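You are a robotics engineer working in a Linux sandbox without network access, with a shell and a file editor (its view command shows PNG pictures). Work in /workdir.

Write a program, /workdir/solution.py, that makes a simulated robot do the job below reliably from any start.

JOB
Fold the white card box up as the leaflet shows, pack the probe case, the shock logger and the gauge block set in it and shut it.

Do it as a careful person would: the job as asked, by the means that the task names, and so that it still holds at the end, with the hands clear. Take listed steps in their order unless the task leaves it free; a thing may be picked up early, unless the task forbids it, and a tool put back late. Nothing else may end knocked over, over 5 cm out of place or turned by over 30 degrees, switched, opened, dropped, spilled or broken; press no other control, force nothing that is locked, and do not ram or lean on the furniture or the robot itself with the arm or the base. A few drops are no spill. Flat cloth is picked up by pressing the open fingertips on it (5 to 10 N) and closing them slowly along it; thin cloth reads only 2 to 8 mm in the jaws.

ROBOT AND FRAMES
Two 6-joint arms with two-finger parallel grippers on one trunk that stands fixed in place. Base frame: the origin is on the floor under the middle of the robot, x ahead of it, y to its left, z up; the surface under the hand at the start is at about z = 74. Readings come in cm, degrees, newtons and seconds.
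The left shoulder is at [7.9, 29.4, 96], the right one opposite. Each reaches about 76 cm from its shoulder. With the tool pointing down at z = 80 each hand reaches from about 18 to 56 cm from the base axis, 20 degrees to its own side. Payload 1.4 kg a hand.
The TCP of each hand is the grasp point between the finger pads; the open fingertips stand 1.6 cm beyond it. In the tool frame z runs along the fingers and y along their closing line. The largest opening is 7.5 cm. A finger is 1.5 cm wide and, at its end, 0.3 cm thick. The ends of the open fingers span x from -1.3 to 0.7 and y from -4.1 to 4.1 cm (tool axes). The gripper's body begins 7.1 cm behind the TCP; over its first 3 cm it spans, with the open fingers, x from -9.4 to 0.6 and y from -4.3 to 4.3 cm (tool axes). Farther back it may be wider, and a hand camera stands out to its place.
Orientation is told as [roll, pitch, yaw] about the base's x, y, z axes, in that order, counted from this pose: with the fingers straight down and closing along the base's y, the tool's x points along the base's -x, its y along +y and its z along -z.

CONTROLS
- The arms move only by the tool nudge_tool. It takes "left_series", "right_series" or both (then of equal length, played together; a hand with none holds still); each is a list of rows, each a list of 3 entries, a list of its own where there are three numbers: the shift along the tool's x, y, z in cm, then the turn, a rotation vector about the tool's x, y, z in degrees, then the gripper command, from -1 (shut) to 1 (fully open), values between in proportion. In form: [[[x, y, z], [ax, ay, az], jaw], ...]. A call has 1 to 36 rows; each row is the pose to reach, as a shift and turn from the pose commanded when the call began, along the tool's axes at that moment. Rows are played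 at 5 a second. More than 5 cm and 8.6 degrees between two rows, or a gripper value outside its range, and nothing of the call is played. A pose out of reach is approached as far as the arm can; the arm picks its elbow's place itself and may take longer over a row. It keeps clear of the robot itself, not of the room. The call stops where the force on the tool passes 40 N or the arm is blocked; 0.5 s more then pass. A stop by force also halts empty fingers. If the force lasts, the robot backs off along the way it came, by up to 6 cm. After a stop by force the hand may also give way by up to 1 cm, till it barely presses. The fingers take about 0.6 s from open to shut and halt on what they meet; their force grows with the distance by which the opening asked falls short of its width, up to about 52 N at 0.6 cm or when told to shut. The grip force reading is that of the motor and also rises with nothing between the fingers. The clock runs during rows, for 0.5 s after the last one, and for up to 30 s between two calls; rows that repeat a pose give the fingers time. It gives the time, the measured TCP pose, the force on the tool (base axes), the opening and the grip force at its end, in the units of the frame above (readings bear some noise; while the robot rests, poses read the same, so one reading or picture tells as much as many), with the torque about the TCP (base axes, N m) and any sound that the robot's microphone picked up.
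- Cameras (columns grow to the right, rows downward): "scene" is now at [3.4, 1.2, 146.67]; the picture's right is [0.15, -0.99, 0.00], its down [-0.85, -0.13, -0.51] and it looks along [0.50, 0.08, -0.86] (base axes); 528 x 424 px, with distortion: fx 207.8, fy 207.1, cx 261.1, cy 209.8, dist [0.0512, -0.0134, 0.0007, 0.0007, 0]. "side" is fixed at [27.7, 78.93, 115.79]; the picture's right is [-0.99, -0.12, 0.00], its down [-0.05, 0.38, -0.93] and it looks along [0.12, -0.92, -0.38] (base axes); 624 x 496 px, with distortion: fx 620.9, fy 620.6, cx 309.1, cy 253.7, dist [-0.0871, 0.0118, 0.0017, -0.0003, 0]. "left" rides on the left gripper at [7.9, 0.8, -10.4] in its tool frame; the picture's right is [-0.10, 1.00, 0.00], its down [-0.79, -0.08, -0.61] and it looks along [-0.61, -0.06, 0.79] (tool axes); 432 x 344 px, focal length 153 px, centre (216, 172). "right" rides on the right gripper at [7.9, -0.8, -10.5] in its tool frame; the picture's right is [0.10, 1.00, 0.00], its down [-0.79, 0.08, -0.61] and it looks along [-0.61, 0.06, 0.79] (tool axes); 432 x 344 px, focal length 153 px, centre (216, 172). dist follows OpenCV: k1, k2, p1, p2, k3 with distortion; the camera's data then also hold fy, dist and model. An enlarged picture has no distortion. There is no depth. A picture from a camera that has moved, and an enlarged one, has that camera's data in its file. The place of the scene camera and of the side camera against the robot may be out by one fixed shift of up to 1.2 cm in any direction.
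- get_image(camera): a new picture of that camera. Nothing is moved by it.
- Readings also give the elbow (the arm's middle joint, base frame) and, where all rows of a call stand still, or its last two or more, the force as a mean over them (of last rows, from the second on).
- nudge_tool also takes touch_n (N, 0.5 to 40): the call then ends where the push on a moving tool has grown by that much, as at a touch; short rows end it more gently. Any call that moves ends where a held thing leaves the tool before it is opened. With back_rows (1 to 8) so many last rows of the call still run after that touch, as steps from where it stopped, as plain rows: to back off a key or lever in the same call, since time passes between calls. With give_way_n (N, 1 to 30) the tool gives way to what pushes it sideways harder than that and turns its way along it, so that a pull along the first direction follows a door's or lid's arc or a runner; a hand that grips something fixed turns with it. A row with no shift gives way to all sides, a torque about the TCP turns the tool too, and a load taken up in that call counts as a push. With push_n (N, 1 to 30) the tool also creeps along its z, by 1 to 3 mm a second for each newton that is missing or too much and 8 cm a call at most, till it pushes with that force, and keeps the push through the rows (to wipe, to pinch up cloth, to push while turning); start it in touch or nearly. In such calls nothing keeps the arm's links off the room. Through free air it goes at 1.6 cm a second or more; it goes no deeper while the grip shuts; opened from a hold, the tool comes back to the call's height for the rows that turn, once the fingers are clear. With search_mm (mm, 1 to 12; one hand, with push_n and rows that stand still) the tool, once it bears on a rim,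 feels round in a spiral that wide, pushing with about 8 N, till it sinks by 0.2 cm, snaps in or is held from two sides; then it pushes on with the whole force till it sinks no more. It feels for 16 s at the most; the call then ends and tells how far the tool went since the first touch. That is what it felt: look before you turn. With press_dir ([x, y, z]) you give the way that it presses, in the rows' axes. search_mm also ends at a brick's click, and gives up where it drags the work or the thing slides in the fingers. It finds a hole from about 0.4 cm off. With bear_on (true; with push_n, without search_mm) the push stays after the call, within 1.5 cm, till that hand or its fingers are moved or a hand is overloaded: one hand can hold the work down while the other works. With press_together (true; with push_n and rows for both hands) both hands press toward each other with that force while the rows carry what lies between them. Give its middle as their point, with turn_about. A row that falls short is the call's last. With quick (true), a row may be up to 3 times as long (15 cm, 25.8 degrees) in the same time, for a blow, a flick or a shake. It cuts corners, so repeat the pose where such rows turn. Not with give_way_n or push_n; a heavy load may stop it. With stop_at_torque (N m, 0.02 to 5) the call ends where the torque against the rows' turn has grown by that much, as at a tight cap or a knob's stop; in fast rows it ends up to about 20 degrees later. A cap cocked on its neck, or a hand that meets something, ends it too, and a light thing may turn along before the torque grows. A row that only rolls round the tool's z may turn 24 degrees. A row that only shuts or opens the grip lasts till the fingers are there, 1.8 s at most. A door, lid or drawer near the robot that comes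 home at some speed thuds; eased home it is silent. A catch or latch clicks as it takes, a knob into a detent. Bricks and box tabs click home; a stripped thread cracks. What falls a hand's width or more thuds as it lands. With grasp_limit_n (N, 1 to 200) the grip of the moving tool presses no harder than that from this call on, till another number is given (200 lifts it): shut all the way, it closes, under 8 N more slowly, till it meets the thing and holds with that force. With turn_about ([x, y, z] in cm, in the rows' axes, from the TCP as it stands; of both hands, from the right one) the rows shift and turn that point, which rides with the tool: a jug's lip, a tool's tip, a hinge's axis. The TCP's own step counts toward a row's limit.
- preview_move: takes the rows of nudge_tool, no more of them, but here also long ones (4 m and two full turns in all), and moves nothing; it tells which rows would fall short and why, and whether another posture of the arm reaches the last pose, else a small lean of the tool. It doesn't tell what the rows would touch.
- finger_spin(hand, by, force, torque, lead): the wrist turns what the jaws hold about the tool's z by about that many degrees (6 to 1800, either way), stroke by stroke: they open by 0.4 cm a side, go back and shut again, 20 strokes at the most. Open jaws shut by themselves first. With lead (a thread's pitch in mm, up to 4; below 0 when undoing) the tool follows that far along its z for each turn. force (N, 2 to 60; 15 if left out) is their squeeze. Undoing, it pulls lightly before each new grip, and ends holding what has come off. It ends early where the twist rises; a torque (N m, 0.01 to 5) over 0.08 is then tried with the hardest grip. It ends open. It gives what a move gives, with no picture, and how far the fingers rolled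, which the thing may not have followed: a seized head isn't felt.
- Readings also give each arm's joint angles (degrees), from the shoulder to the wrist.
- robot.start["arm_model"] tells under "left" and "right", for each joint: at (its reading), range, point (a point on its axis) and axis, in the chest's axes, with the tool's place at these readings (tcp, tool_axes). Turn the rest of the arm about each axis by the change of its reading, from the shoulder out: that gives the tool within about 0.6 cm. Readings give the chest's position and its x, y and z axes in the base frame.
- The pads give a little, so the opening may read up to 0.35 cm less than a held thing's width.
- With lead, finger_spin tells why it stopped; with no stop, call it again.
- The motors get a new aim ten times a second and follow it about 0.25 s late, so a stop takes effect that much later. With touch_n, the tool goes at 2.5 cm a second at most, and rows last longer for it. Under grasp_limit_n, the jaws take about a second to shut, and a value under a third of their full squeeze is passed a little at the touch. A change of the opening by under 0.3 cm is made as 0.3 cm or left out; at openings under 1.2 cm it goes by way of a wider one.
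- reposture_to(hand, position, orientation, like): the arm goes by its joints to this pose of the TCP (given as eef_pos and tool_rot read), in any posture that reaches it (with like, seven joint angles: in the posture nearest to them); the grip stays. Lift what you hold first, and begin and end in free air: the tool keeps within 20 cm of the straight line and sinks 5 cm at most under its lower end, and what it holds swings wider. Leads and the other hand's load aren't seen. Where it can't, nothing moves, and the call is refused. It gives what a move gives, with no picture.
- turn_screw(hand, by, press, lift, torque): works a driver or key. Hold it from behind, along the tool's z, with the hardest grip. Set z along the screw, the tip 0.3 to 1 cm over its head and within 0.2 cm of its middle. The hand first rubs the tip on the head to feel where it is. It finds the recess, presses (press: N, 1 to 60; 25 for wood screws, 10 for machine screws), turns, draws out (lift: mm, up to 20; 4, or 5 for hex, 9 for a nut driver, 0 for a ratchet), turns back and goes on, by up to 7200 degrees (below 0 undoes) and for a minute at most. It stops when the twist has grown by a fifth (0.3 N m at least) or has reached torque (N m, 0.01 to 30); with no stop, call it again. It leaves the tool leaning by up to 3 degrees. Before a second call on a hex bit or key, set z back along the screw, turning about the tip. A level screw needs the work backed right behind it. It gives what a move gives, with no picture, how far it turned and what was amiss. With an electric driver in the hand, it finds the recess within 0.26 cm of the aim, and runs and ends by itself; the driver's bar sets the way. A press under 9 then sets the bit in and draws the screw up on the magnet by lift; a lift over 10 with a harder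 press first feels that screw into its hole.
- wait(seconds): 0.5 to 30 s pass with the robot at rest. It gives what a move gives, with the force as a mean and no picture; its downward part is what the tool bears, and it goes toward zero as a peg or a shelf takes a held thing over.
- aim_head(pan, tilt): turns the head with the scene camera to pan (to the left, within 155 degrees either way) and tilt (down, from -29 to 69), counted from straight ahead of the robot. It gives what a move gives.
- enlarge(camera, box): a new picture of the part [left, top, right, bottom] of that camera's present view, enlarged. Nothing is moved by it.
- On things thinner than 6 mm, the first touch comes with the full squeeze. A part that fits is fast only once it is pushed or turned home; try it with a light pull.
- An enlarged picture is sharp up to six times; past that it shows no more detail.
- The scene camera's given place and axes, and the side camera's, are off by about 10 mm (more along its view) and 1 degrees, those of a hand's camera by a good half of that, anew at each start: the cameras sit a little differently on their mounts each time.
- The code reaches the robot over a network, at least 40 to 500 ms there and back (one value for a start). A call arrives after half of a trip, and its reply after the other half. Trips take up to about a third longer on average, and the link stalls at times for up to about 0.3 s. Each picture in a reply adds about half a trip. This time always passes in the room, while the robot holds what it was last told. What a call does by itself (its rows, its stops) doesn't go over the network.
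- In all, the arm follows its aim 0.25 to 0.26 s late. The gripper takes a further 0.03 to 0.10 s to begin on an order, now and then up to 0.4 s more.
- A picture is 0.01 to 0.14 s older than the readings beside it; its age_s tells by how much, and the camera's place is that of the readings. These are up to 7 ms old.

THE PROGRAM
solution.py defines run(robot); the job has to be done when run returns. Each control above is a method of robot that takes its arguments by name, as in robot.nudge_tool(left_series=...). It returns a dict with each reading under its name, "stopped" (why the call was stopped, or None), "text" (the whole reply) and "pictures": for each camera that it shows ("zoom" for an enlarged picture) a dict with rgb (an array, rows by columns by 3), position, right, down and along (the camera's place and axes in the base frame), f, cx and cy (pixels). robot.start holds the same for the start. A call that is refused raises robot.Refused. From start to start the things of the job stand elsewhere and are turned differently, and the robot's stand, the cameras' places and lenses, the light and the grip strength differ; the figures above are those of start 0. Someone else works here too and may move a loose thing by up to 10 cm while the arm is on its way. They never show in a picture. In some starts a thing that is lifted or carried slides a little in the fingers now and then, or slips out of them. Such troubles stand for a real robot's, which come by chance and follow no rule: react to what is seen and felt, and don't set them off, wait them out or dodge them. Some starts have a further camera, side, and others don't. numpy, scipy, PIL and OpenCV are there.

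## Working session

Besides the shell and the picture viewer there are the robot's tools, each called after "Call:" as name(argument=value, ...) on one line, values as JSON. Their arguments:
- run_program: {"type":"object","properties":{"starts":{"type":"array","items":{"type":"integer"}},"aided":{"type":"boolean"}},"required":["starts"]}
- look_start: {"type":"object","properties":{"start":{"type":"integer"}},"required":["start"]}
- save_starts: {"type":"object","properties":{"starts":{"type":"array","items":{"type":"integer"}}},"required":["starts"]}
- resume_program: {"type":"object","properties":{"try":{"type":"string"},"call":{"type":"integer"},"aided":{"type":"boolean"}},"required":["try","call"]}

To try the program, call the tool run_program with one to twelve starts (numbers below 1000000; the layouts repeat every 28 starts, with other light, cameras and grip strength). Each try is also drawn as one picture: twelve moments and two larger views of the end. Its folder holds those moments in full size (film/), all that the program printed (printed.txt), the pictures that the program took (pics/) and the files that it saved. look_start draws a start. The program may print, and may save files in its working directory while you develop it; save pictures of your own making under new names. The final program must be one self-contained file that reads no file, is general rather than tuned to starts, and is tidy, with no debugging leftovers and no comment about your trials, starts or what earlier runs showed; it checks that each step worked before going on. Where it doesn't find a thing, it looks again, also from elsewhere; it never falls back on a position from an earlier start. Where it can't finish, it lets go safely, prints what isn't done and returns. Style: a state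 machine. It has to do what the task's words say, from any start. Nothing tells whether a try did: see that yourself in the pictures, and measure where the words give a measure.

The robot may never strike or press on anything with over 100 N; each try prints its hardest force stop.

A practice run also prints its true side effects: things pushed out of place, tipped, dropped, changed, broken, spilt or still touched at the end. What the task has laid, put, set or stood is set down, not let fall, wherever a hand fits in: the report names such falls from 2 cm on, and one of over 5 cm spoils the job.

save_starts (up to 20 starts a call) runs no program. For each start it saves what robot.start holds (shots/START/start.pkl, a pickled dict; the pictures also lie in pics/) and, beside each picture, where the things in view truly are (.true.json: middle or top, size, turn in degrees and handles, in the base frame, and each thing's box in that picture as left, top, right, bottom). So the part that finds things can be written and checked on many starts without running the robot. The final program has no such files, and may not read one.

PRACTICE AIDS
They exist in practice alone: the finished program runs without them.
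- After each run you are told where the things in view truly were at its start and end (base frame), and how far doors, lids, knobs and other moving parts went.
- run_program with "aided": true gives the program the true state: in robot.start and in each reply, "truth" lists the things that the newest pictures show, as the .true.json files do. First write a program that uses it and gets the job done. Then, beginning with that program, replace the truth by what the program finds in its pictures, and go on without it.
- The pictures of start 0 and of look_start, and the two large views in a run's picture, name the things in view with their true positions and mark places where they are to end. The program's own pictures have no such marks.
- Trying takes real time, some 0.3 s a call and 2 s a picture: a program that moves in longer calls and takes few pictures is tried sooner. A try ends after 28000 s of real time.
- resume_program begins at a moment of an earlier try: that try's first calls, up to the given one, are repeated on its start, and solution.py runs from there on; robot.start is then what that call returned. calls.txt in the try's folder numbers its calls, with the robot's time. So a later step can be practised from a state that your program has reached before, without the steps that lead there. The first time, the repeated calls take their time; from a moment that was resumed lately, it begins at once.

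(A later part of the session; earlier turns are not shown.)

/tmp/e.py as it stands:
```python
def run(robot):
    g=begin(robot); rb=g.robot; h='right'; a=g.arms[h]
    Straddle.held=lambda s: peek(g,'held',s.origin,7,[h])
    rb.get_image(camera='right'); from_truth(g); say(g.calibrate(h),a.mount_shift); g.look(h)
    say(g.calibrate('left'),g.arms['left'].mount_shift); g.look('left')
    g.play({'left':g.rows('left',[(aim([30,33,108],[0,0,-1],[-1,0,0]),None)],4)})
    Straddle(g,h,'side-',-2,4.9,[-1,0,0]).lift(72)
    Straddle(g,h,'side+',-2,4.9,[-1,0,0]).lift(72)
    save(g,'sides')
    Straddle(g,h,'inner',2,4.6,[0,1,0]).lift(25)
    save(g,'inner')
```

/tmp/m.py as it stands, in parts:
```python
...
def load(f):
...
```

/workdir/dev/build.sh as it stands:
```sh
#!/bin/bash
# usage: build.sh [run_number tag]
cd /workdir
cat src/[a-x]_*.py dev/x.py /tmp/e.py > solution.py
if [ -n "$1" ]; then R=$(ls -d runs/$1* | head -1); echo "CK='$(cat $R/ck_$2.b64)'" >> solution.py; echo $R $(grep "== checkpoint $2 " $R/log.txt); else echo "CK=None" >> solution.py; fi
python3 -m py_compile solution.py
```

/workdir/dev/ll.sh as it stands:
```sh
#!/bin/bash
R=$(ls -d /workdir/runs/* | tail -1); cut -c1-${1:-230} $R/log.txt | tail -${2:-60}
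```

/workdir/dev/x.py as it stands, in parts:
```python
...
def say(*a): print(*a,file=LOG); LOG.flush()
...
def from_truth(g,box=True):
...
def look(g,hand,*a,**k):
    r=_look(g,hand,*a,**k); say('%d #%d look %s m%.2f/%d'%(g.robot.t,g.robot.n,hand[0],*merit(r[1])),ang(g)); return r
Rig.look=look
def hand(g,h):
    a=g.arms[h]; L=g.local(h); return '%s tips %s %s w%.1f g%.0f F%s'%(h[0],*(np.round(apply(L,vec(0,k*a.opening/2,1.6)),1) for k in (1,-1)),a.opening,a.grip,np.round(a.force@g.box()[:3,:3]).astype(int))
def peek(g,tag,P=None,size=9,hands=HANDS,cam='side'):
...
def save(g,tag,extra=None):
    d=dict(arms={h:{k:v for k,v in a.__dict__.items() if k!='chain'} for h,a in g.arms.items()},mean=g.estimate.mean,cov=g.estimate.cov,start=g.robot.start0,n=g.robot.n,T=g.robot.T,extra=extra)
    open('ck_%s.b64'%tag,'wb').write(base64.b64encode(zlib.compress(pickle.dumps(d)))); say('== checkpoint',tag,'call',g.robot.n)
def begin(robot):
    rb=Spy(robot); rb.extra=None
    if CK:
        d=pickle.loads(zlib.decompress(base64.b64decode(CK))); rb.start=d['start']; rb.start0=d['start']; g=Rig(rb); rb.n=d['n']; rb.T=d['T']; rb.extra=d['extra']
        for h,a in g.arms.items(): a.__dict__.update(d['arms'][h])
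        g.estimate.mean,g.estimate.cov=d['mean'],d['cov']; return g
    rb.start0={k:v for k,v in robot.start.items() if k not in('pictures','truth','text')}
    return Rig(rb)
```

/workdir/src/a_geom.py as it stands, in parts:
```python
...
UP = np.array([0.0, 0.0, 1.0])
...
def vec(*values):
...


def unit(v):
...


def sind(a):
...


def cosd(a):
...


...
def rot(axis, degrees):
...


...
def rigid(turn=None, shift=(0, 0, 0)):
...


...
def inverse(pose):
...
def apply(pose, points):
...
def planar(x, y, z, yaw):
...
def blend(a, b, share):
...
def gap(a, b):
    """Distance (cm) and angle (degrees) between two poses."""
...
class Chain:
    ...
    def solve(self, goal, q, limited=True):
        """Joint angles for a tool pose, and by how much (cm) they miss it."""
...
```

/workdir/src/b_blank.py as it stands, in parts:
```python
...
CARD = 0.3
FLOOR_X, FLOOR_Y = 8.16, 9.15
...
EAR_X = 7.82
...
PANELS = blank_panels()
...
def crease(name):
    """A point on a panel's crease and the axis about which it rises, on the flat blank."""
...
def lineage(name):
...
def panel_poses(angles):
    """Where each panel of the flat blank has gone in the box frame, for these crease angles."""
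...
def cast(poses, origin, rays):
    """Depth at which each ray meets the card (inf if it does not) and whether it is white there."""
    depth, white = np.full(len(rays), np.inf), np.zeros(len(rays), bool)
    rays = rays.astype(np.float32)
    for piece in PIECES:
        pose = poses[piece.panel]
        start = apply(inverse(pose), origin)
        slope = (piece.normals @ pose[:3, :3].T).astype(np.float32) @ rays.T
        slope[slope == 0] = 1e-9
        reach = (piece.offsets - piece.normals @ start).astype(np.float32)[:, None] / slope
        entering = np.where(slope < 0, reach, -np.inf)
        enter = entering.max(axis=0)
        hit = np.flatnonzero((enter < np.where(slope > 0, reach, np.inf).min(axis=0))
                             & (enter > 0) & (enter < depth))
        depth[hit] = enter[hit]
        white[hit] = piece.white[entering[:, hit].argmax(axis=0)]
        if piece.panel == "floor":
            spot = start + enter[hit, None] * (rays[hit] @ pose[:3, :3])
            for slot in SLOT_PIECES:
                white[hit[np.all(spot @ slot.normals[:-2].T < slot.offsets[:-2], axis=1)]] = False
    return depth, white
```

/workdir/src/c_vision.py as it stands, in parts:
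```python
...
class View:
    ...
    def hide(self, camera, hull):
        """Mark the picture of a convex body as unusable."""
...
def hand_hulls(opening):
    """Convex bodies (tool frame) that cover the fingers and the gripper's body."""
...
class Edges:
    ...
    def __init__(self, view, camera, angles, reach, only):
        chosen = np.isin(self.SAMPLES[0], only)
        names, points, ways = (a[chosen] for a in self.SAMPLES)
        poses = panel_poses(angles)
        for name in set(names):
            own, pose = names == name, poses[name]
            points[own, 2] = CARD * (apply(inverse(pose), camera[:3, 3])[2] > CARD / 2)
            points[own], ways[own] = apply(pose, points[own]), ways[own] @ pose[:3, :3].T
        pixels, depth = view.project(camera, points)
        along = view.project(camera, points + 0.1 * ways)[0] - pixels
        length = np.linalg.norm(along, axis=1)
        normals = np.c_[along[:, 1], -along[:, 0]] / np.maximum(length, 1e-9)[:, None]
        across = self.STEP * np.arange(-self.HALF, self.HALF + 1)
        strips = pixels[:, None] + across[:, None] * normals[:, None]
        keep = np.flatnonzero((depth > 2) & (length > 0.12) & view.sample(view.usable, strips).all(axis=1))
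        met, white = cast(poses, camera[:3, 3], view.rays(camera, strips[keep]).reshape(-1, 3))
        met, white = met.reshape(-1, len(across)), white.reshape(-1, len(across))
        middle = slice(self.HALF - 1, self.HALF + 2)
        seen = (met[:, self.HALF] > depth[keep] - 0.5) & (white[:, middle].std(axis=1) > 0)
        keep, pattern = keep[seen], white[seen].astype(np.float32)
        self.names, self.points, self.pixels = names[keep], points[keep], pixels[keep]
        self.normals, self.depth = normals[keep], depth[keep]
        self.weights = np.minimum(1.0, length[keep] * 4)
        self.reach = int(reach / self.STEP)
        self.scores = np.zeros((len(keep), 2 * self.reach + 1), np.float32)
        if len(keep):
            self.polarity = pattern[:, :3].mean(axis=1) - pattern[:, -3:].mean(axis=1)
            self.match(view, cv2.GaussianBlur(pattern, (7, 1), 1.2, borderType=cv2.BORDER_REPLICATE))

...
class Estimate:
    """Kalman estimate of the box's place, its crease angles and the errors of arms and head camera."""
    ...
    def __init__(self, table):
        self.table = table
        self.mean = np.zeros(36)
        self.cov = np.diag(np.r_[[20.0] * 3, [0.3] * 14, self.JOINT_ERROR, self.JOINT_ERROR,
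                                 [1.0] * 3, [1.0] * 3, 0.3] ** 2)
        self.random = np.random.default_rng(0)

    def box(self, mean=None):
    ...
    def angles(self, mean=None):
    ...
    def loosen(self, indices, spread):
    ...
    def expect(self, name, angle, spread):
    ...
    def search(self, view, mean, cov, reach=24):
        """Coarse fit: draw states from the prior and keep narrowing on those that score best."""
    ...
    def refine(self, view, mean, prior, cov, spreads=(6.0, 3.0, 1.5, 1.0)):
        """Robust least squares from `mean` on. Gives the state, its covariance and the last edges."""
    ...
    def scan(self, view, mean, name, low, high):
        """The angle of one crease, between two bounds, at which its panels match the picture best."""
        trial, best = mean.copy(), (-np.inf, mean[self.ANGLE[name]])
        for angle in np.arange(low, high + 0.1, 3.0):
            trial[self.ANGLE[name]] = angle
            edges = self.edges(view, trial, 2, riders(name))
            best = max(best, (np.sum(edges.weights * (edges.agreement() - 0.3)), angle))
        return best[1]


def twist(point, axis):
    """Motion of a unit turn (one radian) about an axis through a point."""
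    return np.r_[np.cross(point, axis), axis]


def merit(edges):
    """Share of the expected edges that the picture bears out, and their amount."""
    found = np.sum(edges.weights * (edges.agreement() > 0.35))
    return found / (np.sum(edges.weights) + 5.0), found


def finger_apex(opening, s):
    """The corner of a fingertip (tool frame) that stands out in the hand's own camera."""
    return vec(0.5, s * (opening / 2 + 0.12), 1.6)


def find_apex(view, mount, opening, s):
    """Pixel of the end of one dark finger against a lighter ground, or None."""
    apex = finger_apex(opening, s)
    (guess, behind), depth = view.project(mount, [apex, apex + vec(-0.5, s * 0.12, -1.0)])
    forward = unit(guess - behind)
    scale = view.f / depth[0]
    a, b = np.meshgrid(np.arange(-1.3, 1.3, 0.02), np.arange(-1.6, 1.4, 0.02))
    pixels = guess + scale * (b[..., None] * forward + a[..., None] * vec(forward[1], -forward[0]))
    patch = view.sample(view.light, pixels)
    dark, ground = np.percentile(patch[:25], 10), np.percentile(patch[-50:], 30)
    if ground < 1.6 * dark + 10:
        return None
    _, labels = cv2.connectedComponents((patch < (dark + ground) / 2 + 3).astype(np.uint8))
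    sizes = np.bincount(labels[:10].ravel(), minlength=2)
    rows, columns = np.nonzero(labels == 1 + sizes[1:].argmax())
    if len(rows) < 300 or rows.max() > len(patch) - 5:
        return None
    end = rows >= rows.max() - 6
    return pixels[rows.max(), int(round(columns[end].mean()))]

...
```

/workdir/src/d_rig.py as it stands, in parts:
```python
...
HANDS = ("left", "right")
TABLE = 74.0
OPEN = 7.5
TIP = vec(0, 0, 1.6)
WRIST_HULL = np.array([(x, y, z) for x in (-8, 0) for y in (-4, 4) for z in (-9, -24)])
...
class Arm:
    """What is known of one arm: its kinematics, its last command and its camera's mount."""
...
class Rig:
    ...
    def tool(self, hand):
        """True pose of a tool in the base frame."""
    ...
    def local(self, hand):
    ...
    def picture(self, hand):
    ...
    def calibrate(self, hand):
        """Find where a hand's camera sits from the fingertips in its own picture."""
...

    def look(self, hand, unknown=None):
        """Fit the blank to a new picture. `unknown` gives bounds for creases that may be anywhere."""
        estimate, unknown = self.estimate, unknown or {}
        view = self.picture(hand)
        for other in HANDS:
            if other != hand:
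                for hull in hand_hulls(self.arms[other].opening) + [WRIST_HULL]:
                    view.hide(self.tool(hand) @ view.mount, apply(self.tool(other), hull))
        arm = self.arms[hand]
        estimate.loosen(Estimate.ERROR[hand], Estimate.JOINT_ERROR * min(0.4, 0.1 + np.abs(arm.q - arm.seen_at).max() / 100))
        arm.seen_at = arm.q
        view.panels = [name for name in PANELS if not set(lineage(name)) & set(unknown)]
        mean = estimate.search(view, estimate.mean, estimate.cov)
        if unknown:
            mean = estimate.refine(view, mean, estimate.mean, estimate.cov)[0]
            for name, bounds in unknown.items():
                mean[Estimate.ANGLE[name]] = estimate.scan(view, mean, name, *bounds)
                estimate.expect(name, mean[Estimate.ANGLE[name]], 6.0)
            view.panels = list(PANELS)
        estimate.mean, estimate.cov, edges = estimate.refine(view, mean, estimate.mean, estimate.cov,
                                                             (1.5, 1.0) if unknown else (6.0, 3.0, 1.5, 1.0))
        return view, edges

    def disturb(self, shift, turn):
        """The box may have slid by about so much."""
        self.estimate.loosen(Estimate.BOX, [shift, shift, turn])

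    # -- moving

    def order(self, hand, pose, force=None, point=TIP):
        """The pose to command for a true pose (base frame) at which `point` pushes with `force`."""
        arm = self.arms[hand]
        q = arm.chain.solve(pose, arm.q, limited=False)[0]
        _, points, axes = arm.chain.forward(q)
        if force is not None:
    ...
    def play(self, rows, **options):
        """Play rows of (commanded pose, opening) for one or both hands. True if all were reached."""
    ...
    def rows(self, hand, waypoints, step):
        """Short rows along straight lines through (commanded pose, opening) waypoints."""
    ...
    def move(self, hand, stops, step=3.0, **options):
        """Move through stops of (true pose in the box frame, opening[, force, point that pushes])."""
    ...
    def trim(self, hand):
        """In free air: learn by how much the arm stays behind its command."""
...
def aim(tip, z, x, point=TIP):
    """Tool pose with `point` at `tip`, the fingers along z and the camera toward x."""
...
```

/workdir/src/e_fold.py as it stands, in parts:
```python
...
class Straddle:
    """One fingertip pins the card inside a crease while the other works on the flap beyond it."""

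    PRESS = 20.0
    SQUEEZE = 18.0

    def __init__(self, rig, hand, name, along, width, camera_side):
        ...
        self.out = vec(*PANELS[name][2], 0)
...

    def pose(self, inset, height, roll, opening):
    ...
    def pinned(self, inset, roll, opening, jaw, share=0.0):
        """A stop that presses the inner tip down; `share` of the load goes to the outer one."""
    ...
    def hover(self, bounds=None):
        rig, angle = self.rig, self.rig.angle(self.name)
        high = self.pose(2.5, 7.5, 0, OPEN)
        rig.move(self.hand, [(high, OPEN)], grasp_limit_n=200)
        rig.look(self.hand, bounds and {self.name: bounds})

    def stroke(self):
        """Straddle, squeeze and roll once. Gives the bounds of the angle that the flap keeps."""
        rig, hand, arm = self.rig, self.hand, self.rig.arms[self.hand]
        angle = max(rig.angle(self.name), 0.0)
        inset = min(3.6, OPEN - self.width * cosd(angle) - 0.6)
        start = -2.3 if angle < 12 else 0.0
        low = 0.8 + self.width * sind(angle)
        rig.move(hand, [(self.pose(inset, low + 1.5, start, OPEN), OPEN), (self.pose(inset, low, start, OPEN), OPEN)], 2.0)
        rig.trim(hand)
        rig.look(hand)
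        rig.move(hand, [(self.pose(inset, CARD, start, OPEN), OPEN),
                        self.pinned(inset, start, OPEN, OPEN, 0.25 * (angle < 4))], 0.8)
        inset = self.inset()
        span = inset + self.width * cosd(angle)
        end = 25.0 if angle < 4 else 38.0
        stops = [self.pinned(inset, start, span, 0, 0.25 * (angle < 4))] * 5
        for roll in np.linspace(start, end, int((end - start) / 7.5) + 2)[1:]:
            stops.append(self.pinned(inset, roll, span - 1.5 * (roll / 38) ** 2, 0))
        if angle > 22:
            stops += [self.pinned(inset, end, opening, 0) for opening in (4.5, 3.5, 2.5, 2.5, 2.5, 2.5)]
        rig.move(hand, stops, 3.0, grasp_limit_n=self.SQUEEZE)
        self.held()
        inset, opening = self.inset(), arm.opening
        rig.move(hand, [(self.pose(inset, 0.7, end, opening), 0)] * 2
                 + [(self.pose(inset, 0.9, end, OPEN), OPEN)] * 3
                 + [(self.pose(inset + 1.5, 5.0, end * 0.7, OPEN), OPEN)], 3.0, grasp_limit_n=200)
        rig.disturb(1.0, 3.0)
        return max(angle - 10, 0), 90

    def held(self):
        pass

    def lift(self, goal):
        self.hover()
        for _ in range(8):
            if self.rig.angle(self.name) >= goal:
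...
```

View /tmp/a.png

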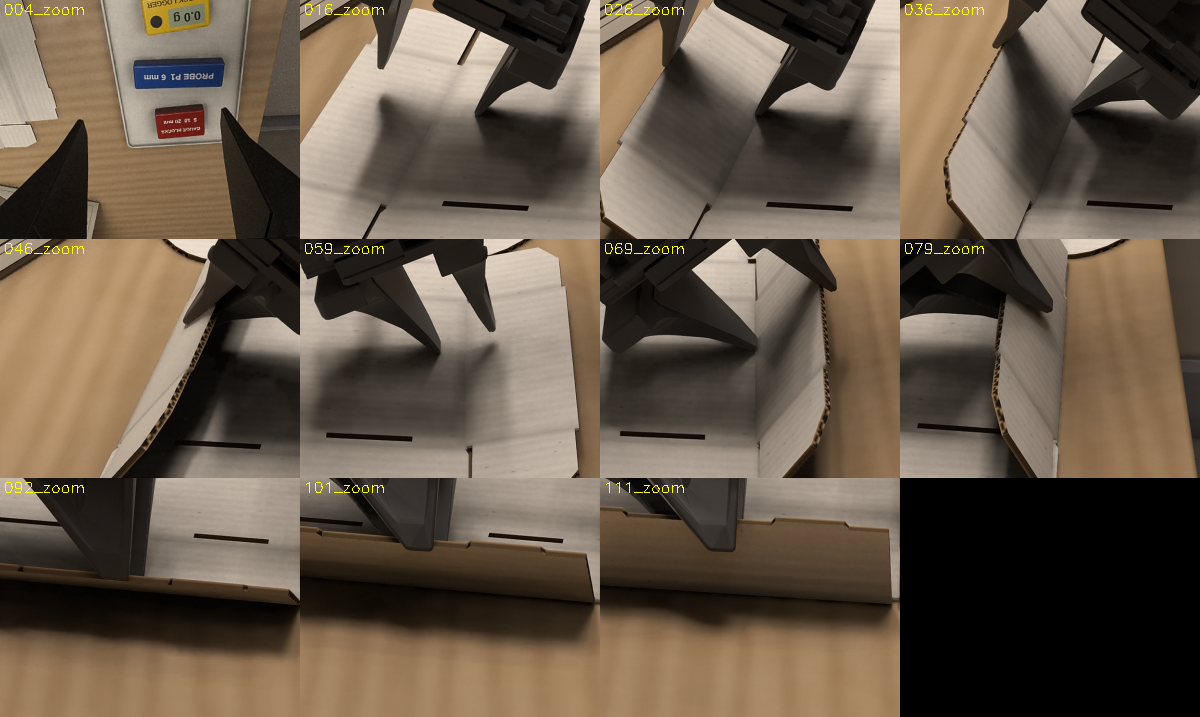

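```bash
cd /workdir; cat > /tmp/k.py <<'E'
import pickle
exec(open('src/a_geom.py').read()); exec(open('src/b_blank.py').read()); exec(open('src/c_vision.py').read()); exec(open('src/d_rig.py').read())
s=pickle.load(open('shots/0/start.pkl','rb'))
A={h:Arm(h,s) for h in HANDS}
print(A['right'].chain.limits.T, A['right'].q.round())
a=A['right']
def ok(a,P):
    return a.chain.solve(P,a.q)[1]<0.15
for r in (18,22,26,30,34,38,42,46,50,54,58,62):
    out=[]
    for z in (74.3,80,90,98):
        L=[l for l in range(-70,90,2) if ok(a,aim([6+r,-30,z],[sind(l),0,-cosd(l)],[0,1,0],vec(0,0,1.6)))]
        L2=[l for l in range(-70,90,2) if ok(a,aim([6+r,-30,z],[sind(l),0,-cosd(l)],[-cosd(l),0,-sind(l)],vec(0,0,1.6)))]
        out.append('%s %s'%((L[0],L[-1]) if L else None,(L2[0],L2[-1]) if L2 else None))
    print(r,' | '.join(out))
E
python3 /tmp/k.py
```

```text
[[-148.  -88.    2.  -88.    2. -118.]
 [ 173.  118.  175.   88.  178.  118.]] [44. 17. 91. 72. 90. 44.]
18 (-66, 88) (-64, 26) | (-58, 88) (-60, 36) | (-36, 88) (-40, 58) | (-8, 88) (-12, 88)
22 (-58, 28) (-56, 36) | (-50, 34) (-50, 42) | (-32, 56) (-32, 66) | (-10, 74) (-10, 76)
26 (-50, 40) (-46, 46) | (-44, 40) (-42, 48) | (-28, 58) (-26, 66) | (-8, 76) (-8, 84)
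30 (-42, 50) (-38, 56) | (-38, 52) (-34, 58) | (-22, 62) (-20, 70) | (-6, 76) (-6, 86)
34 (-36, 54) (-32, 60) | (-32, 60) (-28, 66) | (-18, 72) (-16, 78) | (-4, 84) (-2, 88)
38 (-30, 58) (-24, 64) | (-24, 64) (-20, 70) | (-14, 78) (-10, 84) | (-2, 88) (2, 88)
42 (-22, 62) (-16, 68) | (-18, 68) (-12, 74) | (-8, 80) (-4, 86) | (2, 88) (8, 88)
46 (-14, 68) (-6, 72) | (-12, 72) (-4, 76) | (-2, 82) (4, 88) | (6, 88) (14, 88)
50 (-6, 72) (2, 76) | (-4, 76) (4, 80) | (4, 86) (12, 88) | (12, 88) (20, 88)
54 (2, 78) (12, 82) | (4, 82) (14, 84) | (10, 88) (20, 88) | (18, 88) (28, 88)
58 (10, 84) (20, 86) | (12, 88) (22, 88) | (18, 88) (28, 88) | (26, 88) (36, 88)
62 (20, 88) (30, 88) | (22, 88) (30, 88) | (26, 88) (36, 88) | (34, 88) (44, 88)
```

```bash
cd /workdir; python3 - <<'E'
p='src/d_rig.py'; s=open(p).read()
a=s.index("    def look(self, hand, unknown=None):"); b=s.index("    # -- moving")
s=s[:a]+'''    def look(self, hand, unknown=None):
        """Fit the blank to a new picture. `unknown` gives bounds for creases that may be anywhere."""
        estimate, arm = self.estimate, self.arms[hand]
        view = self.picture(hand)
        other = self.arms[OTHER[hand]]
        for hull in hand_hulls(other.opening) + [WRIST_HULL]:
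            view.hide(self.tool(hand) @ view.mount, apply(self.tool(other.name), hull))
        travel = np.abs(arm.q - arm.seen_at).max()
        estimate.loosen(Estimate.ERROR[hand], Estimate.JOINT_ERROR * min(0.3, 0.08 + travel / 200))
        arm.seen_at = arm.q
        return estimate.update(view, unknown or {})

    def disturb(self, shift, turn):
        """The box may have slid by about so much."""
        self.estimate.slack = np.hypot(self.estimate.slack, [shift, shift, turn])

'''+s[b:]
s=s.replace('''TABLE = 74.0''','''OTHER = {"left": "right", "right": "left"}
TABLE = 74.0''')
open(p,'w').write(s)
p='src/c_vision.py'; s=open(p).read()
s=s.replace('''        self.random = np.random.default_rng(0)
''','''        self.slack = np.zeros(3)
        self.random = np.random.default_rng(0)
''')
s=s.replace('''        return best[1]

''','''        return best[1]

    def widened(self, factor):
        cov = self.cov.copy()
        cov[self.BOX, self.BOX] += (factor * self.slack) ** 2
        return cov

    def place(self, view):
        """Fit the view's panels; where the box may have slid, try other places until one fits."""
        around = [(np.cos(a), np.sin(a)) for a in np.arange(8) * np.pi / 4]
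        offsets = [(0, 0)] + [(r * x, r * y) for r in (2.5, 5.0) for x, y in around if self.slack[0] > 0.4]
        best = (-np.inf, 0.0, self.mean)
        for offset in offsets:
            mean = self.mean.copy()
            mean[:2] += self.slack[:2] * offset
            mean, _, edges = self.refine(view, self.search(view, mean, self.widened(1)), self.mean, self.widened(3))
            share, amount = merit(edges)
            if share * amount > best[0]:
                best = (share * amount, share, mean)
            if best[1] > 0.8 and best[0] > 50:
                break
        return best[2]

    def update(self, view, unknown):
        """Take in a picture, if the blank can be fitted to it. Gives the merit of the fit."""
        view.panels = [name for name in PANELS if not set(lineage(name)) & set(unknown)]
        mean = self.place(view)
        for name, bounds in unknown.items():
            mean[self.ANGLE[name]] = self.scan(view, mean, name, *bounds)
            self.expect(name, mean[self.ANGLE[name]], 6.0)
        view.panels = list(PANELS)
        mean, cov, edges = self.refine(view, mean, self.mean, self.widened(3), (1.5, 1.0))
        share, amount = merit(edges)
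        if share > 0.5:
            self.mean, self.cov, self.slack = mean, cov, np.zeros(3)
        return share, amount

''')
open(p,'w').write(s)
p='dev/x.py'; s=open(p).read()
s=s.replace("hand[0],*merit(r[1]))","hand[0],*r)")
s=s.replace("""def hand(g,h):
    a=g.arms[h]; L=g.local(h);""","""def tbox(g):
    b=g.robot.T.get('white card box')
    return planar(*b['centre'][:2],74,b['yaw']-90) if b else g.box()
def hand(g,h):
    a=g.arms[h]; L=inverse(tbox(g))@g.tool(h);""")
s=s.replace("mean=g.estimate.mean,cov","slack=g.estimate.slack,mean=g.estimate.mean,cov").replace("=d['mean'],d['cov']; return g","=d['mean'],d['cov']; g.estimate.slack=d['slack']; return g")
open(p,'w').write(s)
p='src/e_fold.py'; s=open(p).read()
a=s.index("    def stroke(self):"); b=s.index("    def held(self):")
s=s[:a]+'''    def stroke(self):
        """Straddle, squeeze and roll once. Gives the bounds of the angle that the flap keeps."""
        rig, hand, arm = self.rig, self.hand, self.rig.arms[self.hand]
        angle = max(rig.angle(self.name), 0.0)
        flat, steep = angle < 4, angle > 50
        reach = self.width * cosd(angle)
        inset = min(4.4, OPEN - reach - 0.6)
        start = -2.3 if angle < 20 else 0.0
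        end, squeeze = (25.0, 18.0) if flat else (25.0, 12.0) if steep else (38.0, 10.0)
        low = 0.8 + self.width * sind(angle)
        rig.move(hand, [(self.pose(inset, low + 1.5, start, OPEN), OPEN), (self.pose(inset, low, start, OPEN), OPEN)], 2.0)
        rig.trim(hand)
        rig.look(hand)
        rig.move(hand, [(self.pose(inset, CARD, start, OPEN), OPEN),
                        self.pinned(inset, start, OPEN, OPEN, 0.25 * flat)], 0.8)
        inset = self.inset()
        span = inset + reach
        if steep:
            stops = [self.pinned(inset, roll, opening, 0)
                     for roll, opening in ((8, 7.0), (16, 6.0), (end, 4.8)) + ((end, 3.6),) * 6]
        else:
            stops = [self.pinned(inset, start, span, 0, 0.25 * flat)] * 5
            for roll in np.linspace(start, end, int((end - start) / 7.5) + 2)[1:]:
                stops.append(self.pinned(inset, roll, span - 1.5 * (roll / 38) ** 2, 0))
            stops += stops[-1:] * 2
        rig.move(hand, stops, 3.0, grasp_limit_n=squeeze)
        self.held()
        inset, opening = self.inset(), arm.opening
        rig.move(hand, [(self.pose(inset, 0.6, end, opening), opening)] * 2
                 + [(self.pose(inset, 0.9, end, OPEN), OPEN)] * 3
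                 + [(self.pose(inset + 1.5, 5.0, end * 0.7, OPEN), OPEN)], 3.0)
        rig.disturb(1.0, 3.0)
        return max(angle - 10, 0), 90

'''+s[b:]
s=s.replace("    SQUEEZE = 18.0\n","")
open(p,'w').write(s)
E
sed -i 's/\[30,33,108\]/[22,34,103]/; s/lift(72)/lift(75)/g' /tmp/e.py; dev/build.sh
```

```text
(no output)
```

Call:
run_program(starts=[0], aided=true)

```text
start 0: the program crashed; ended at 173 s after 115 calls; force stops 0; side effects: none; picture: runs/029_start0/film.png
truly, at the start (base frame, cm): white card box middle [39.1, -13.5, 74.1], turned 180.0 degrees; probe case middle [40.9, 23.1, 75.4], turned -91.0 degrees; white card box inside top [39.1, -13.7, 74.3], turned 180.0 degrees; shock logger middle [33.2, 22.9, 75.4], turned -84.0 degrees; gauge block set middle [48.6, 23.4, 75.3], turned -86.0 degrees; white card box right front ear middle [27.6, -2.6, 74.1], turned to -0.0 degrees (shut 90.0, open 0.0); white card box right side middle [27.5, -13.4, 74.1], turned to 0.0 degrees (shut 90.0, open 0.0); white card box front wall middle [39.2, -2.9, 74.1], turned to -0.0 degrees (shut 90.0, open 0.0); white card box wall top middle [39.2, -0.1, 74.1], turned to -0.0 degrees (shut 90.0, open 0.0); goods tray middle [40.9, 23.1, 74.5], turned -88.0 degrees; white card box inner wall middle [39.2, 2.7, 74.1], turned to 0.0 degrees (shut 90.0, open 0.0); white card box right back ear middle [27.4, -24.0, 74.1], turned to 0.0 degrees (shut 90.0, open 0.0); white card box back wall middle [39.0, -24.1, 74.1], turned to -0.0 degrees (shut 90.0, open 0.0); white card box left front ear middle [50.8, -2.8, 74.1], turned to -0.0 degrees (shut 90.0, open 0.0); white card box left side middle [50.7, -13.6, 74.1], turned to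 0.0 degrees (shut 90.0, open 0.0); white card box right lid wing middle [28.3, -34.4, 74.1], turned to 0.0 degrees (shut 90.0, open 0.0)
truly, at the end (base frame, cm): white card box middle [35.1, -13.7, 74.1], turned -177.0 degrees; probe case middle [40.9, 23.1, 75.4], turned -91.0 degrees; white card box inside top [35.1, -13.9, 74.3], turned -177.0 degrees; shock logger middle [33.2, 22.9, 75.4], turned -84.0 degrees; gauge block set middle [48.6, 23.4, 75.3], turned -86.0 degrees; white card box right side middle [23.5, -14.4, 74.2], turned to 0.1 degrees (shut 90.0, open 0.0); white card box right back ear middle [24.1, -24.9, 74.2], turned to 0.3 degrees (shut 90.0, open 0.0); white card box right front ear middle [23.0, -3.6, 74.2], turned to 0.3 degrees (shut 90.0, open 0.0); white card box back wall middle [35.7, -24.4, 74.2], turned to 0.0 degrees (shut 90.0, open 0.0); white card box front wall middle [34.6, -3.1, 74.2], turned to 0.2 degrees (shut 90.0, open 0.0); white card box right lid wing middle [25.7, -35.3, 74.2], turned to 0.1 degrees (shut 90.0, open 0.0); white card box wall top middle [34.4, -0.4, 74.2], turned to -0.0 degrees (shut 90.0, open 0.0); white card box left side middle [45.0, -13.2, 76.5], turned to 72.0 degrees (shut 90.0, open 0.0); white card box lid middle [36.2, -34.4, 74.2], turned to -0.0 degrees (shut 90.0, open 0.0); white card box left back ear middle [45.6, -23.8, 76.5], turned to -1.0 degrees (shut 90.0, open 0.0); white card box inner wall middle [34.3, 2.4, 74.2], turned to -0.0 degrees (shut 90.0, open 0.0)
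truly, parts that move: white card box right front ear turns from 90 (shut) to 0 (open) degrees: -0 at the start, -0 to 0.3 on the way, 0.3 at the end; white card box right side turns from 90 (shut) to 0 (open) degrees: 0 at the start, 0 to 2.5 on the way, 0.1 at the end; white card box front wall turns from 90 (shut) to 0 (open) degrees: -0 at the start, -0 to 0.4 on the way, 0.2 at the end; white card box wall top turns from 90 (shut) to 0 (open) degrees: -0 at the start, -0.1 to -0 on the way, -0 at the end; white card box inner wall turns from 90 (shut) to 0 (open) degrees: 0 at the start, 0 to 0 on the way, -0 at the end; white card box right back ear turns from 90 (shut) to 0 (open) degrees: 0 at the start, 0 to 0.3 on the way, 0.3 at the end; white card box back wall turns from 90 (shut) to 0 (open) degrees: -0 at the start, -0 to 0.2 on the way, 0 at the end; white card box left front ear turns from 90 (shut) to 0 (open) degrees: -0 at the start, -1 to -0 on the way, -1 at the end
Traceback (most recent call last):
  File "solution.py", line 913, in run
    Straddle(g,h,'side+',-2,4.9,[-1,0,0]).lift(75)
    ~~~~~~~~~~~~~~~~~~~~~~~~~~~~~~~~~~~~~~~~~~^^^^
  File "solution.py", line 843, in lift
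    raise Trouble("the %s does not rise" % self.name)
<run_path>.Trouble: the side+ does not rise
```

```bash
cd /workdir; dev/ll.sh 200 90 | awk '!/look/ || p!~/look/ {print} {p=$0}'
```

```text
True [-0.37  0.   -0.16]
0 #3 look r m0.97/281 box 39.1 -13.5 y90 t0 (+0.0 +0.0 +0)| 
True [ 0.9  -0.2  -1.07]
0 #5 look l m0.96/261 box 39.1 -13.5 y90 t0 (+0.0 -0.0 +0)| 
   >> left hand out of reach, approached as far as the arm can: row 5 (row 5: joint 4 at its end (1 is at the shoulder); short by 3.8 cm and 0.0 degrees)
7 #8 look r m0.96/178 box 39.1 -13.5 y90 t0 (+0.1 +0.0 +0)| 
16 #14 held r tips [-2.1 -6.7 -0.2] [ -2.  -10.5   1.5] w4.2 g0 F[ 1  1 18]  s-=6(0)
21 #17 look r m0.97/173 box 39.4 -13.4 y89 t0 (+0.2 +0.2 +1)| s-=6(0)
30 #22 held r tips [-1.8 -8.5 -0.1] [ -1.8 -13.1   2.1] w5.1 g3 F[ 1  0 18]  s-=33(0)
35 #25 look r m0.96/171 box 38.6 -13.4 y90 t0 (+0.4 +0.3 +1)| s-=18
44 #30 held r tips [-1.7 -8.7  0.1] [ -1.7 -12.1   2.8] w4.3 g15 F[ 0  0 16]  s-=57(19)
49 #33 look r m0.92/157 box 37.4 -13.4 y91 t0 (+0.5 +0.4 +0)| s-=33
61 #38 held r tips [-1.9 -8.5  0.4] [-1.9 -8.7  0.5] w0.2 g26 F[ 1  2 17]  s-=127(34)
66 #41 look r m0.94/131 box 36.1 -13.3 y92 t0 (+0.6 +0.4 +0)| s-=69
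75 #46 held r tips [-1.8 -5.1  0.3] [-1.8 -8.2  1.8] w3.5 g2 F[ 0  1 22]  s-=132(69)
79 #49 look r m0.89/141 box 34.8 -13.3 y93 t0 (+0.6 +0.3 +0)| s-=73(80)
   >> right hand out of reach, approached as far as the arm can: row 4 (row 4: the arm would meet the robot's body; short by 1.0 cm and 2.0 degrees)
   >> right hand out of reach, approached as far as the arm can: row 1 (row 1: the arm would meet the robot's body; short by 2.9 cm and 5.0 degrees)
88 #56 held r tips [-2.1 13.8  0. ] [-2.1  7.3  0.3] w6.5 g6 F[ 0  3 10]  s-=73(79)
93 #59 look r m0.93/144 box 34.8 -13.3 y93 t0 (+0.3 +0.0 +0)| s-=72(79)
   >> right hand out of reach, approached as far as the arm can: row 3 (row 3: the arm would meet the robot's body; short by 0.3 cm and 0.0 degrees)
95 #61 look r m0.95/110 box 34.8 -13.3 y93 t0 (+0.3 +0.1 +0)| s-=72(79)
   >> right hand out of reach, approached as far as the arm can: row 6 (row 6: the arm would meet the robot's body; short by 1.0 cm and 2.0 degrees)
   >> right hand out of reach, approached as far as the arm can: row 1 (row 1: the arm would meet the robot's body; short by 2.8 cm and 6.0 degrees)
99 #64 held r tips [-2.  13.9  0. ] [-1.9  7.7  0.3] w6.2 g7 F[2 2 9]  s-=72(79)
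104 #67 look r m0.92/145 box 34.8 -13.3 y93 t0 (+0.3 -0.1 +0)| s-=72(78)
   >> right hand out of reach, approached as far as the arm can: row 5 (row 5: the arm would meet the robot's body; short by 0.7 cm and 1.0 degrees)
   >> right hand out of reach, approached as far as the arm can: row 1 (row 1: the arm would meet the robot's body; short by 1.7 cm and 3.0 degrees)
110 #72 held r tips [-2.5 13.8  0. ] [-2.5  7.9  0.3] w5.9 g9 F[ 1  3 13]  s-=72(78)
115 #75 look r m0.93/155 box 34.7 -13.3 y93 t0 (+0.3 -0.1 +0)| s-=72(78)
   >> right hand out of reach, approached as far as the arm can: row 3 (row 3: the arm would meet the robot's body; short by 0.4 cm and 1.0 degrees)
   >> right hand out of reach, approached as far as the arm can: row 1 (row 1: the arm would meet the robot's body; short by 2.4 cm and 5.0 degrees)
121 #80 held r tips [-1.5 13.8 -0. ] [-1.5  7.1  0.2] w6.8 g9 F[ 1  2 14]  s-=72(78)
126 #83 look r m0.94/163 box 34.7 -13.5 y93 t0 (+0.3 +0.0 +0)| s-=72(78)
   >> right hand out of reach, approached as far as the arm can: row 5 (row 5: the arm would meet the robot's body; short by 0.8 cm and 2.0 degrees)
   >> right hand out of reach, approached as far as the arm can: row 1 (row 1: the arm would meet the robot's body; short by 1.5 cm and 3.0 degrees)
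131 #88 held r tips [-2.4 13.9 -0. ] [-2.3  7.2  0.3] w6.7 g6 F[0 3 7]  s-=72(78)
136 #91 look r m0.93/162 box 34.8 -13.4 y93 t0 (+0.4 -0.1 +0)| s-=72(78)
   >> right hand out of reach, approached as far as the arm can: row 4 (row 4: the arm would meet the robot's body; short by 0.4 cm and 1.0 degrees)
   >> right hand out of reach, approached as far as the arm can: row 1 (row 1: the arm would meet the robot's body; short by 2.1 cm and 4.0 degrees)
142 #96 held r tips [-2.  13.9 -0. ] [-1.9  7.5  0.2] w6.3 g14 F[ 2  2 14]  s-=72(78)
147 #99 look r m0.92/152 box 35.1 -13.7 y93 t0 (+0.3 -0.1 +0)| s-=72(78)
   >> right hand out of reach, approached as far as the arm can: row 6 (row 6: the arm would meet the robot's body; short by 0.9 cm and 2.0 degrees)
   >> right hand out of reach, approached as far as the arm can: row 1 (row 1: the arm would meet the robot's body; short by 1.7 cm and 3.0 degrees)
155 #104 held r tips [-2.7 13.9  0.1] [-2.7  8.8  0.3] w5.1 g8 F[-1  4 14]  s-=72(78)
160 #107 look r m0.93/160 box 35.2 -13.6 y93 t0 (+0.3 -0.2 +0)| s-=72(78)
   >> right hand out of reach, approached as far as the arm can: row 5 (row 5: the arm would meet the robot's body; short by 0.7 cm and 1.0 degrees)
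   >> right hand out of reach, approached as far as the arm can: row 1 (row 1: the arm would meet the robot's body; short by 2.1 cm and 5.0 degrees)
167 #112 held r tips [-1.9 13.9  0.1] [-1.9  7.8  0.3] w6.2 g8 F[ 2  0 12]  s-=72(78)
172 #115 look r m0.92/157 box 35.1 -13.7 y93 t0 (+0.3 -0.1 +1)| s-=72(78)
```

```bash
cd /workdir
python3 - <<'E'
p='src/b_blank.py'; s=open(p).read()
s=s.replace('''    """Depth at which each ray meets the card (inf if it does not) and whether it is white there."""
    depth, white = np.full(len(rays), np.inf), np.zeros(len(rays), bool)''','''    """Depth at which each ray meets the card (inf if it does not) and its whiteness (nan in shade)."""
    depth, white = np.full(len(rays), np.inf), np.zeros(len(rays), np.float32)''')
s=s.replace('''        white[hit] = piece.white[entering[:, hit].argmax(axis=0)]
''','''        shade = piece.white & (piece.normals @ pose[2, :3] < -0.1)
        white[hit] = np.where(shade, np.nan, piece.white)[entering[:, hit].argmax(axis=0)]
''').replace("axis=1)]] = False","axis=1)]] = 0")
open(p,'w').write(s)
p='src/c_vision.py'; s=open(p).read()
s=s.replace("& (white[:, middle].std(axis=1) > 0)","& (white[:, middle].std(axis=1) > 0)\n        seen &= np.isfinite(white).all(axis=1)")
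open(p,'w').write(s)
p='src/e_fold.py'; s=open(p).read()
s=s.replace("PRESS = 20.0","PRESS = 25.0").replace("(25.0, 12.0) if steep else (38.0, 10.0)","(25.0, 16.0) if steep else (38.0, 8.0)")
s=s.replace("""        rig, angle = self.rig, self.rig.angle(self.name)
        high = self.pose(2.5, 7.5, 0, OPEN)
        rig.move(self.hand, [(high, OPEN)], grasp_limit_n=200)
        rig.look(self.hand, bounds and {self.name: bounds})
""","""        self.rig.move(self.hand, [(self.pose(6.0, 7.5, 0, OPEN), OPEN)], grasp_limit_n=200)
        self.rig.look(self.hand, bounds and {self.name: bounds})
""")
s+='''

# ---------------------------------------------------------------- two hands

def leaning(tip, azimuth, lean, camera, point=TIP):
    """Tool pose whose body leans toward `azimuth`, with its camera toward the azimuth `camera`."""
    turn = rot(vec(-sind(azimuth), cosd(azimuth), 0), lean)
    return aim(tip, turn @ -UP, turn @ vec(cosd(camera), sind(camera), 0), point)


def raised(pose, height):
    return rigid(None, height * UP) @ pose


def bearing(rig, hand, point):
    """Azimuth (box frame) and distance from a point of the box to an arm's base."""
    way = apply(inverse(rig.box()), rig.arms[hand].chain.points[0]) - point
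    return np.degrees(np.arctan2(way[1], way[0])), np.hypot(way[0], way[1])


def drag(rig, hand, goal):
    """Slide the blank to a pose on the table with both fingertips pressed on its floor."""
    for _ in range(4):
        shift, turn = gap(rig.box(), goal)
        if shift < 1.2 and turn < 3:
            return
        camera = bearing(rig, hand, np.zeros(3))[0]
        spot = leaning(vec(0, 0, CARD), camera, 0, camera)
        rig.move(hand, [(raised(spot, 7), OPEN), (raised(spot, 2), OPEN)], grasp_limit_n=200)
        rig.trim(hand)
        rig.look(hand)
        step = inverse(rig.box()) @ goal
        pull = 4 * unit(step[:3, 3] + 1e-6) * min(1.0, shift / 2)
        stops = [(blend(np.eye(4), step, share) @ spot, OPEN, pull - 12 * UP) for share in (0.25, 0.5, 0.75, 1)]
        rig.move(hand, [(spot, OPEN), (spot, OPEN, -12 * UP)] + stops
                 + [(step @ spot, OPEN, -4 * UP), (raised(step @ spot, 1), OPEN), (raised(step @ spot, 7), OPEN)], 1.2)
        rig.estimate.mean[Estimate.BOX] = goal[0, 3], goal[1, 3], np.degrees(np.arctan2(goal[1, 0], goal[0, 0]))
        rig.disturb(1.5, 5)
        rig.look(hand)


def hold(rig, hand, pose, force=12.0):
    """Press shut fingers on the card."""
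    rig.move(hand, [(raised(pose, 7), 0), (raised(pose, 1.5), 0)], grasp_limit_n=200)
    rig.trim(hand)
    rig.look(hand)
    rig.move(hand, [(pose, 0), (pose, 0, -force * UP)], 0.8)


def blade_reach(turn, direction, dip):
    """How far the shut fingers stand out from their tip in a direction, up to a height above it."""
    t = np.linspace(0, 4, 17)
    edges = [np.c_[x, s * y, -t] for x, y in ((0.6 + 0 * t, 0.27 + 0.155 * t), (-0.55 - 0.93 * t, 0.3 + 0 * t))
             for s in (1, -1)]
    points = np.vstack(edges) @ turn.T
    return (points[points[:, 2] <= dip] @ direction).max()


def fold_ear(rig, hand, name, attitude):
    """Sweep an ear of a standing side inward to its stop with the shut fingers."""
    end, side = np.sign(PANELS[name][1][0]), 1 if name.endswith("+") else -1

    def pose(angle, clearance=0.0):
        ear = panel_poses({**rig.estimate.angles(), name: angle})[name]
        inward = ear[:3, 2]
        tip = apply(ear, vec(end * (EAR_X + 3.6), side * (FLOOR_Y + 2.5), 0))
        tip -= inward * (blade_reach(attitude[:3, :3], inward, 2.2) + clearance)
        return rigid(None, tip) @ attitude

    first = rig.angle(name)
    rig.move(hand, [(raised(pose(first, 1.2), 6), 0), (raised(pose(first, 1.2), 3.5), 0)], grasp_limit_n=200)
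    rig.trim(hand)
    rig.look(hand)
    sweep = [(pose(angle), 0) for angle in np.arange(135, first, -12)[::-1]]
    rig.move(hand, [(pose(first, 1.2), 0)] + sweep + [(pose(135, -0.9), 0)] * 2, 1.2)
    fold_ear.held(name)
    rig.move(hand, [(pose(115), 0), (pose(95), 0), (raised(pose(80), 1), 0), (raised(pose(75), 7), 0)], 1.5)
    rig.disturb(0.3, 1)
    rig.look(hand, {name: (20, 110)})
'''
open(p,'w').write(s)
E
cat > /tmp/e.py <<'E'
def run(robot):
    g=begin(robot); rb=g.robot; h='right'; a=g.arms[h]
    Straddle.held=lambda s: peek(g,'held',s.origin,7,[h])
    fold_ear.held=lambda n: peek(g,'ear',crease(n)[0]+[0,9*(1 if '+' in n else -1),2],8)
    rb.get_image(camera='right'); from_truth(g); say(g.calibrate(h),a.mount_shift); g.look(h)
    say(g.calibrate('left'),g.arms['left'].mount_shift); g.look('left')
    g.play({'left':g.rows('left',[(aim([24,34,99],[0,0,-1],[-1,0,0]),None)],4)})
    Straddle(g,h,'side+',-2,4.9,[-1,0,0]).lift(72)
    Straddle(g,h,'side-',-2,4.9,[-1,0,0]).lift(72)
    drag(g,h,planar(38,-14,74,90))
    save(g,'sides')
    Straddle(g,h,'inner',2,4.6,[0,1,0]).lift(25)
    save(g,'inner')
    hold(g,'right',leaning([-6,0,CARD],180,30,120))
    save(g,'hold')
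    for n in ('front ear+','front ear-'):
        az,d=bearing(g,'left',vec(10,0,0))
        fold_ear(g,'left',n,leaning([0,0,0],az,25,az))
    save(g,'ears')
E
dev/build.sh; cat > dev/l2.sh <<'E'
#!/bin/bash
/workdir/dev/ll.sh ${1:-190} 400 | awk '!/look/ || p!~/look/ {print} {p=$0}' | tail -${2:-60}
E
chmod +x dev/l2.sh
```

```text
(no output)
```

Call:
run_program(starts=[0], aided=true)

```text
start 0: the program crashed; ended at 118 s after 73 calls; force stops 2, the hardest at 40 N; side effects: none; picture: runs/030_start0/film.png
truly, at the start (base frame, cm): white card box middle [39.1, -13.5, 74.1], turned 180.0 degrees; probe case middle [40.9, 23.1, 75.4], turned -91.0 degrees; white card box inside top [39.1, -13.7, 74.3], turned 180.0 degrees; shock logger middle [33.2, 22.9, 75.4], turned -84.0 degrees; gauge block set middle [48.6, 23.4, 75.3], turned -86.0 degrees; white card box right front ear middle [27.6, -2.6, 74.1], turned to -0.0 degrees (shut 90.0, open 0.0); white card box right side middle [27.5, -13.4, 74.1], turned to 0.0 degrees (shut 90.0, open 0.0); white card box front wall middle [39.2, -2.9, 74.1], turned to -0.0 degrees (shut 90.0, open 0.0); white card box wall top middle [39.2, -0.1, 74.1], turned to -0.0 degrees (shut 90.0, open 0.0); goods tray middle [40.9, 23.1, 74.5], turned -88.0 degrees; white card box inner wall middle [39.2, 2.7, 74.1], turned to 0.0 degrees (shut 90.0, open 0.0); white card box right back ear middle [27.4, -24.0, 74.1], turned to 0.0 degrees (shut 90.0, open 0.0); white card box back wall middle [39.0, -24.1, 74.1], turned to -0.0 degrees (shut 90.0, open 0.0); white card box left front ear middle [50.8, -2.8, 74.1], turned to -0.0 degrees (shut 90.0, open 0.0); white card box left side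 middle [50.7, -13.6, 74.1], turned to 0.0 degrees (shut 90.0, open 0.0); white card box right lid wing middle [28.3, -34.4, 74.1], turned to 0.0 degrees (shut 90.0, open 0.0)
truly, at the end (base frame, cm): white card box middle [39.4, -13.5, 74.1], turned 180.0 degrees; probe case middle [40.9, 23.1, 75.4], turned -91.0 degrees; white card box inside top [39.4, -13.7, 74.3], turned 180.0 degrees; shock logger middle [33.2, 22.9, 75.4], turned -84.0 degrees; gauge block set middle [48.6, 23.4, 75.3], turned -86.0 degrees; white card box right side middle [27.8, -13.5, 74.6], turned to 10.7 degrees (shut 90.0, open 0.0); white card box right back ear middle [27.8, -24.0, 74.7], turned to 1.0 degrees (shut 90.0, open 0.0); white card box back wall middle [39.3, -24.1, 74.2], turned to 0.0 degrees (shut 90.0, open 0.0); white card box right front ear middle [27.8, -2.7, 74.6], turned to 0.4 degrees (shut 90.0, open 0.0); white card box front wall middle [39.4, -2.9, 74.2], turned to 0.1 degrees (shut 90.0, open 0.0); white card box wall top middle [39.4, -0.1, 74.2], turned to -0.0 degrees (shut 90.0, open 0.0); white card box left side middle [51.0, -13.5, 74.2], turned to 0.2 degrees (shut 90.0, open 0.0); white card box inner wall middle [39.4, 2.7, 74.2], turned to -0.0 degrees (shut 90.0, open 0.0); white card box right lid wing middle [28.7, -34.5, 74.2], turned to 0.7 degrees (shut 90.0, open 0.0); white card box left back ear middle [50.9, -24.1, 74.2], turned to 0.2 degrees (shut 90.0, open 0.0); white card box lid middle [39.3, -34.2, 74.2], turned to -0.0 degrees (shut 90.0, open 0.0)
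truly, parts that move: white card box right front ear turns from 90 (shut) to 0 (open) degrees: -0 at the start, -0 to 0.4 on the way, 0.4 at the end; white card box right side turns from 90 (shut) to 0 (open) degrees: 0 at the start, 0 to 28.7 on the way, 10.7 at the end; white card box front wall turns from 90 (shut) to 0 (open) degrees: -0 at the start, -0 to 0.4 on the way, 0.1 at the end; white card box wall top turns from 90 (shut) to 0 (open) degrees: -0 at the start, -0 to -0 on the way, -0 at the end; white card box inner wall turns from 90 (shut) to 0 (open) degrees: 0 at the start, 0 to 0 on the way, -0 at the end; white card box right back ear turns from 90 (shut) to 0 (open) degrees: 0 at the start, 0 to 1 on the way, 1 at the end; white card box back wall turns from 90 (shut) to 0 (open) degrees: -0 at the start, -0 to 0.4 on the way, 0 at the end; white card box left front ear turns from 90 (shut) to 0 (open) degrees: -0 at the start, -0 to -0 on the way, -0 at the end
Traceback (most recent call last):
  File "solution.py", line 992, in run
    Straddle(g,h,'side+',-2,4.9,[-1,0,0]).lift(72)
    ~~~~~~~~~~~~~~~~~~~~~~~~~~~~~~~~~~~~~~~~~~^^^^
  File "solution.py", line 843, in lift
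    raise Trouble("the %s does not rise" % self.name)
<run_path>.Trouble: the side+ does not rise
```

```bash
cd /workdir; dev/l2.sh
```

```text
True [-0.37  0.   -0.16]
0 #3 look r m0.97/281 box 39.1 -13.5 y90 t0 (+0.0 +0.0 +0)| 
True [ 0.9  -0.2  -1.07]
0 #5 look l m0.96/258 box 39.1 -13.5 y90 t0 (+0.0 -0.0 +0)| 
   >> stopped in row 4 (right hand): the force on the tool passed its limit at 40 N (the readings are from after the stop); the commanded pose is now the measured one
14 #14 held r tips [-2.4 14.4  0.2] [-2.4  7.5  0.6] w6.8 g0 F[ 1 -1 -1]  
19 #17 look r m0.96/148 box 39.2 -13.6 y90 t0 (+0.0 +0.3 +0)| 
27 #22 held r tips [-1.8 12.4  2.5] [-1.7  7.8  0.3] w5.0 g0 F[ 2  0 23]  s+=14(-1)
32 #25 look r m0.97/152 box 39.0 -13.7 y90 t0 (+0.1 +0.3 +1)| s+=14
   >> stopped in row 13 (right hand): the force on the tool passed its limit at 40 N (the readings are from after the stop); the commanded pose is now the measured one
41 #30 held r tips [-2.2 13.2  4.3] [-2.3  9.9  1.3] w4.5 g0 F[ 2 -2 23]  s+=29(13)
46 #33 look r m0.95/167 box 39.7 -13.7 y90 t0 (+0.1 +0.2 +0)| s+=29
55 #38 held r tips [-1.4  8.4  2.3] [-1.3  5.7  0.3] w3.4 g0 F[ 0  0 18]  s+=12(31)
60 #41 look r m0.96/165 box 39.6 -13.6 y90 t0 (+0.1 +0.2 +1)| s+=12
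69 #46 held r tips [-1.2  9.3  2.1] [-1.1  7.1  0.4] w2.7 g0 F[-1  2 16]  s+=11(14)
74 #49 look r m0.97/166 box 39.6 -13.6 y90 t0 (+0.1 +0.3 +1)| s+=11
83 #54 held r tips [-1.   9.3  2.1] [-0.9  7.   0.4] w2.9 g0 F[ 1 -1 17]  s+=11
88 #57 look r m0.97/168 box 39.6 -13.6 y90 t0 (+0.1 +0.3 +1)| s+=11
97 #62 held r tips [-1.1  9.5  1.9] [-1.1  7.6  0.4] w2.4 g0 F[ 0  2 17]  s+=11
102 #65 look r m0.97/163 box 39.5 -13.5 y90 t0 (+0.1 +0.3 +1)| s+=11
112 #70 held r tips [-1.   8.5  1.4] [-0.9  7.2  0.4] w1.6 g0 F[ 1  0 16]  s+=11
117 #73 look r m0.97/165 box 39.4 -13.5 y90 t0 (+0.0 +0.3 +1)| s+=11
```

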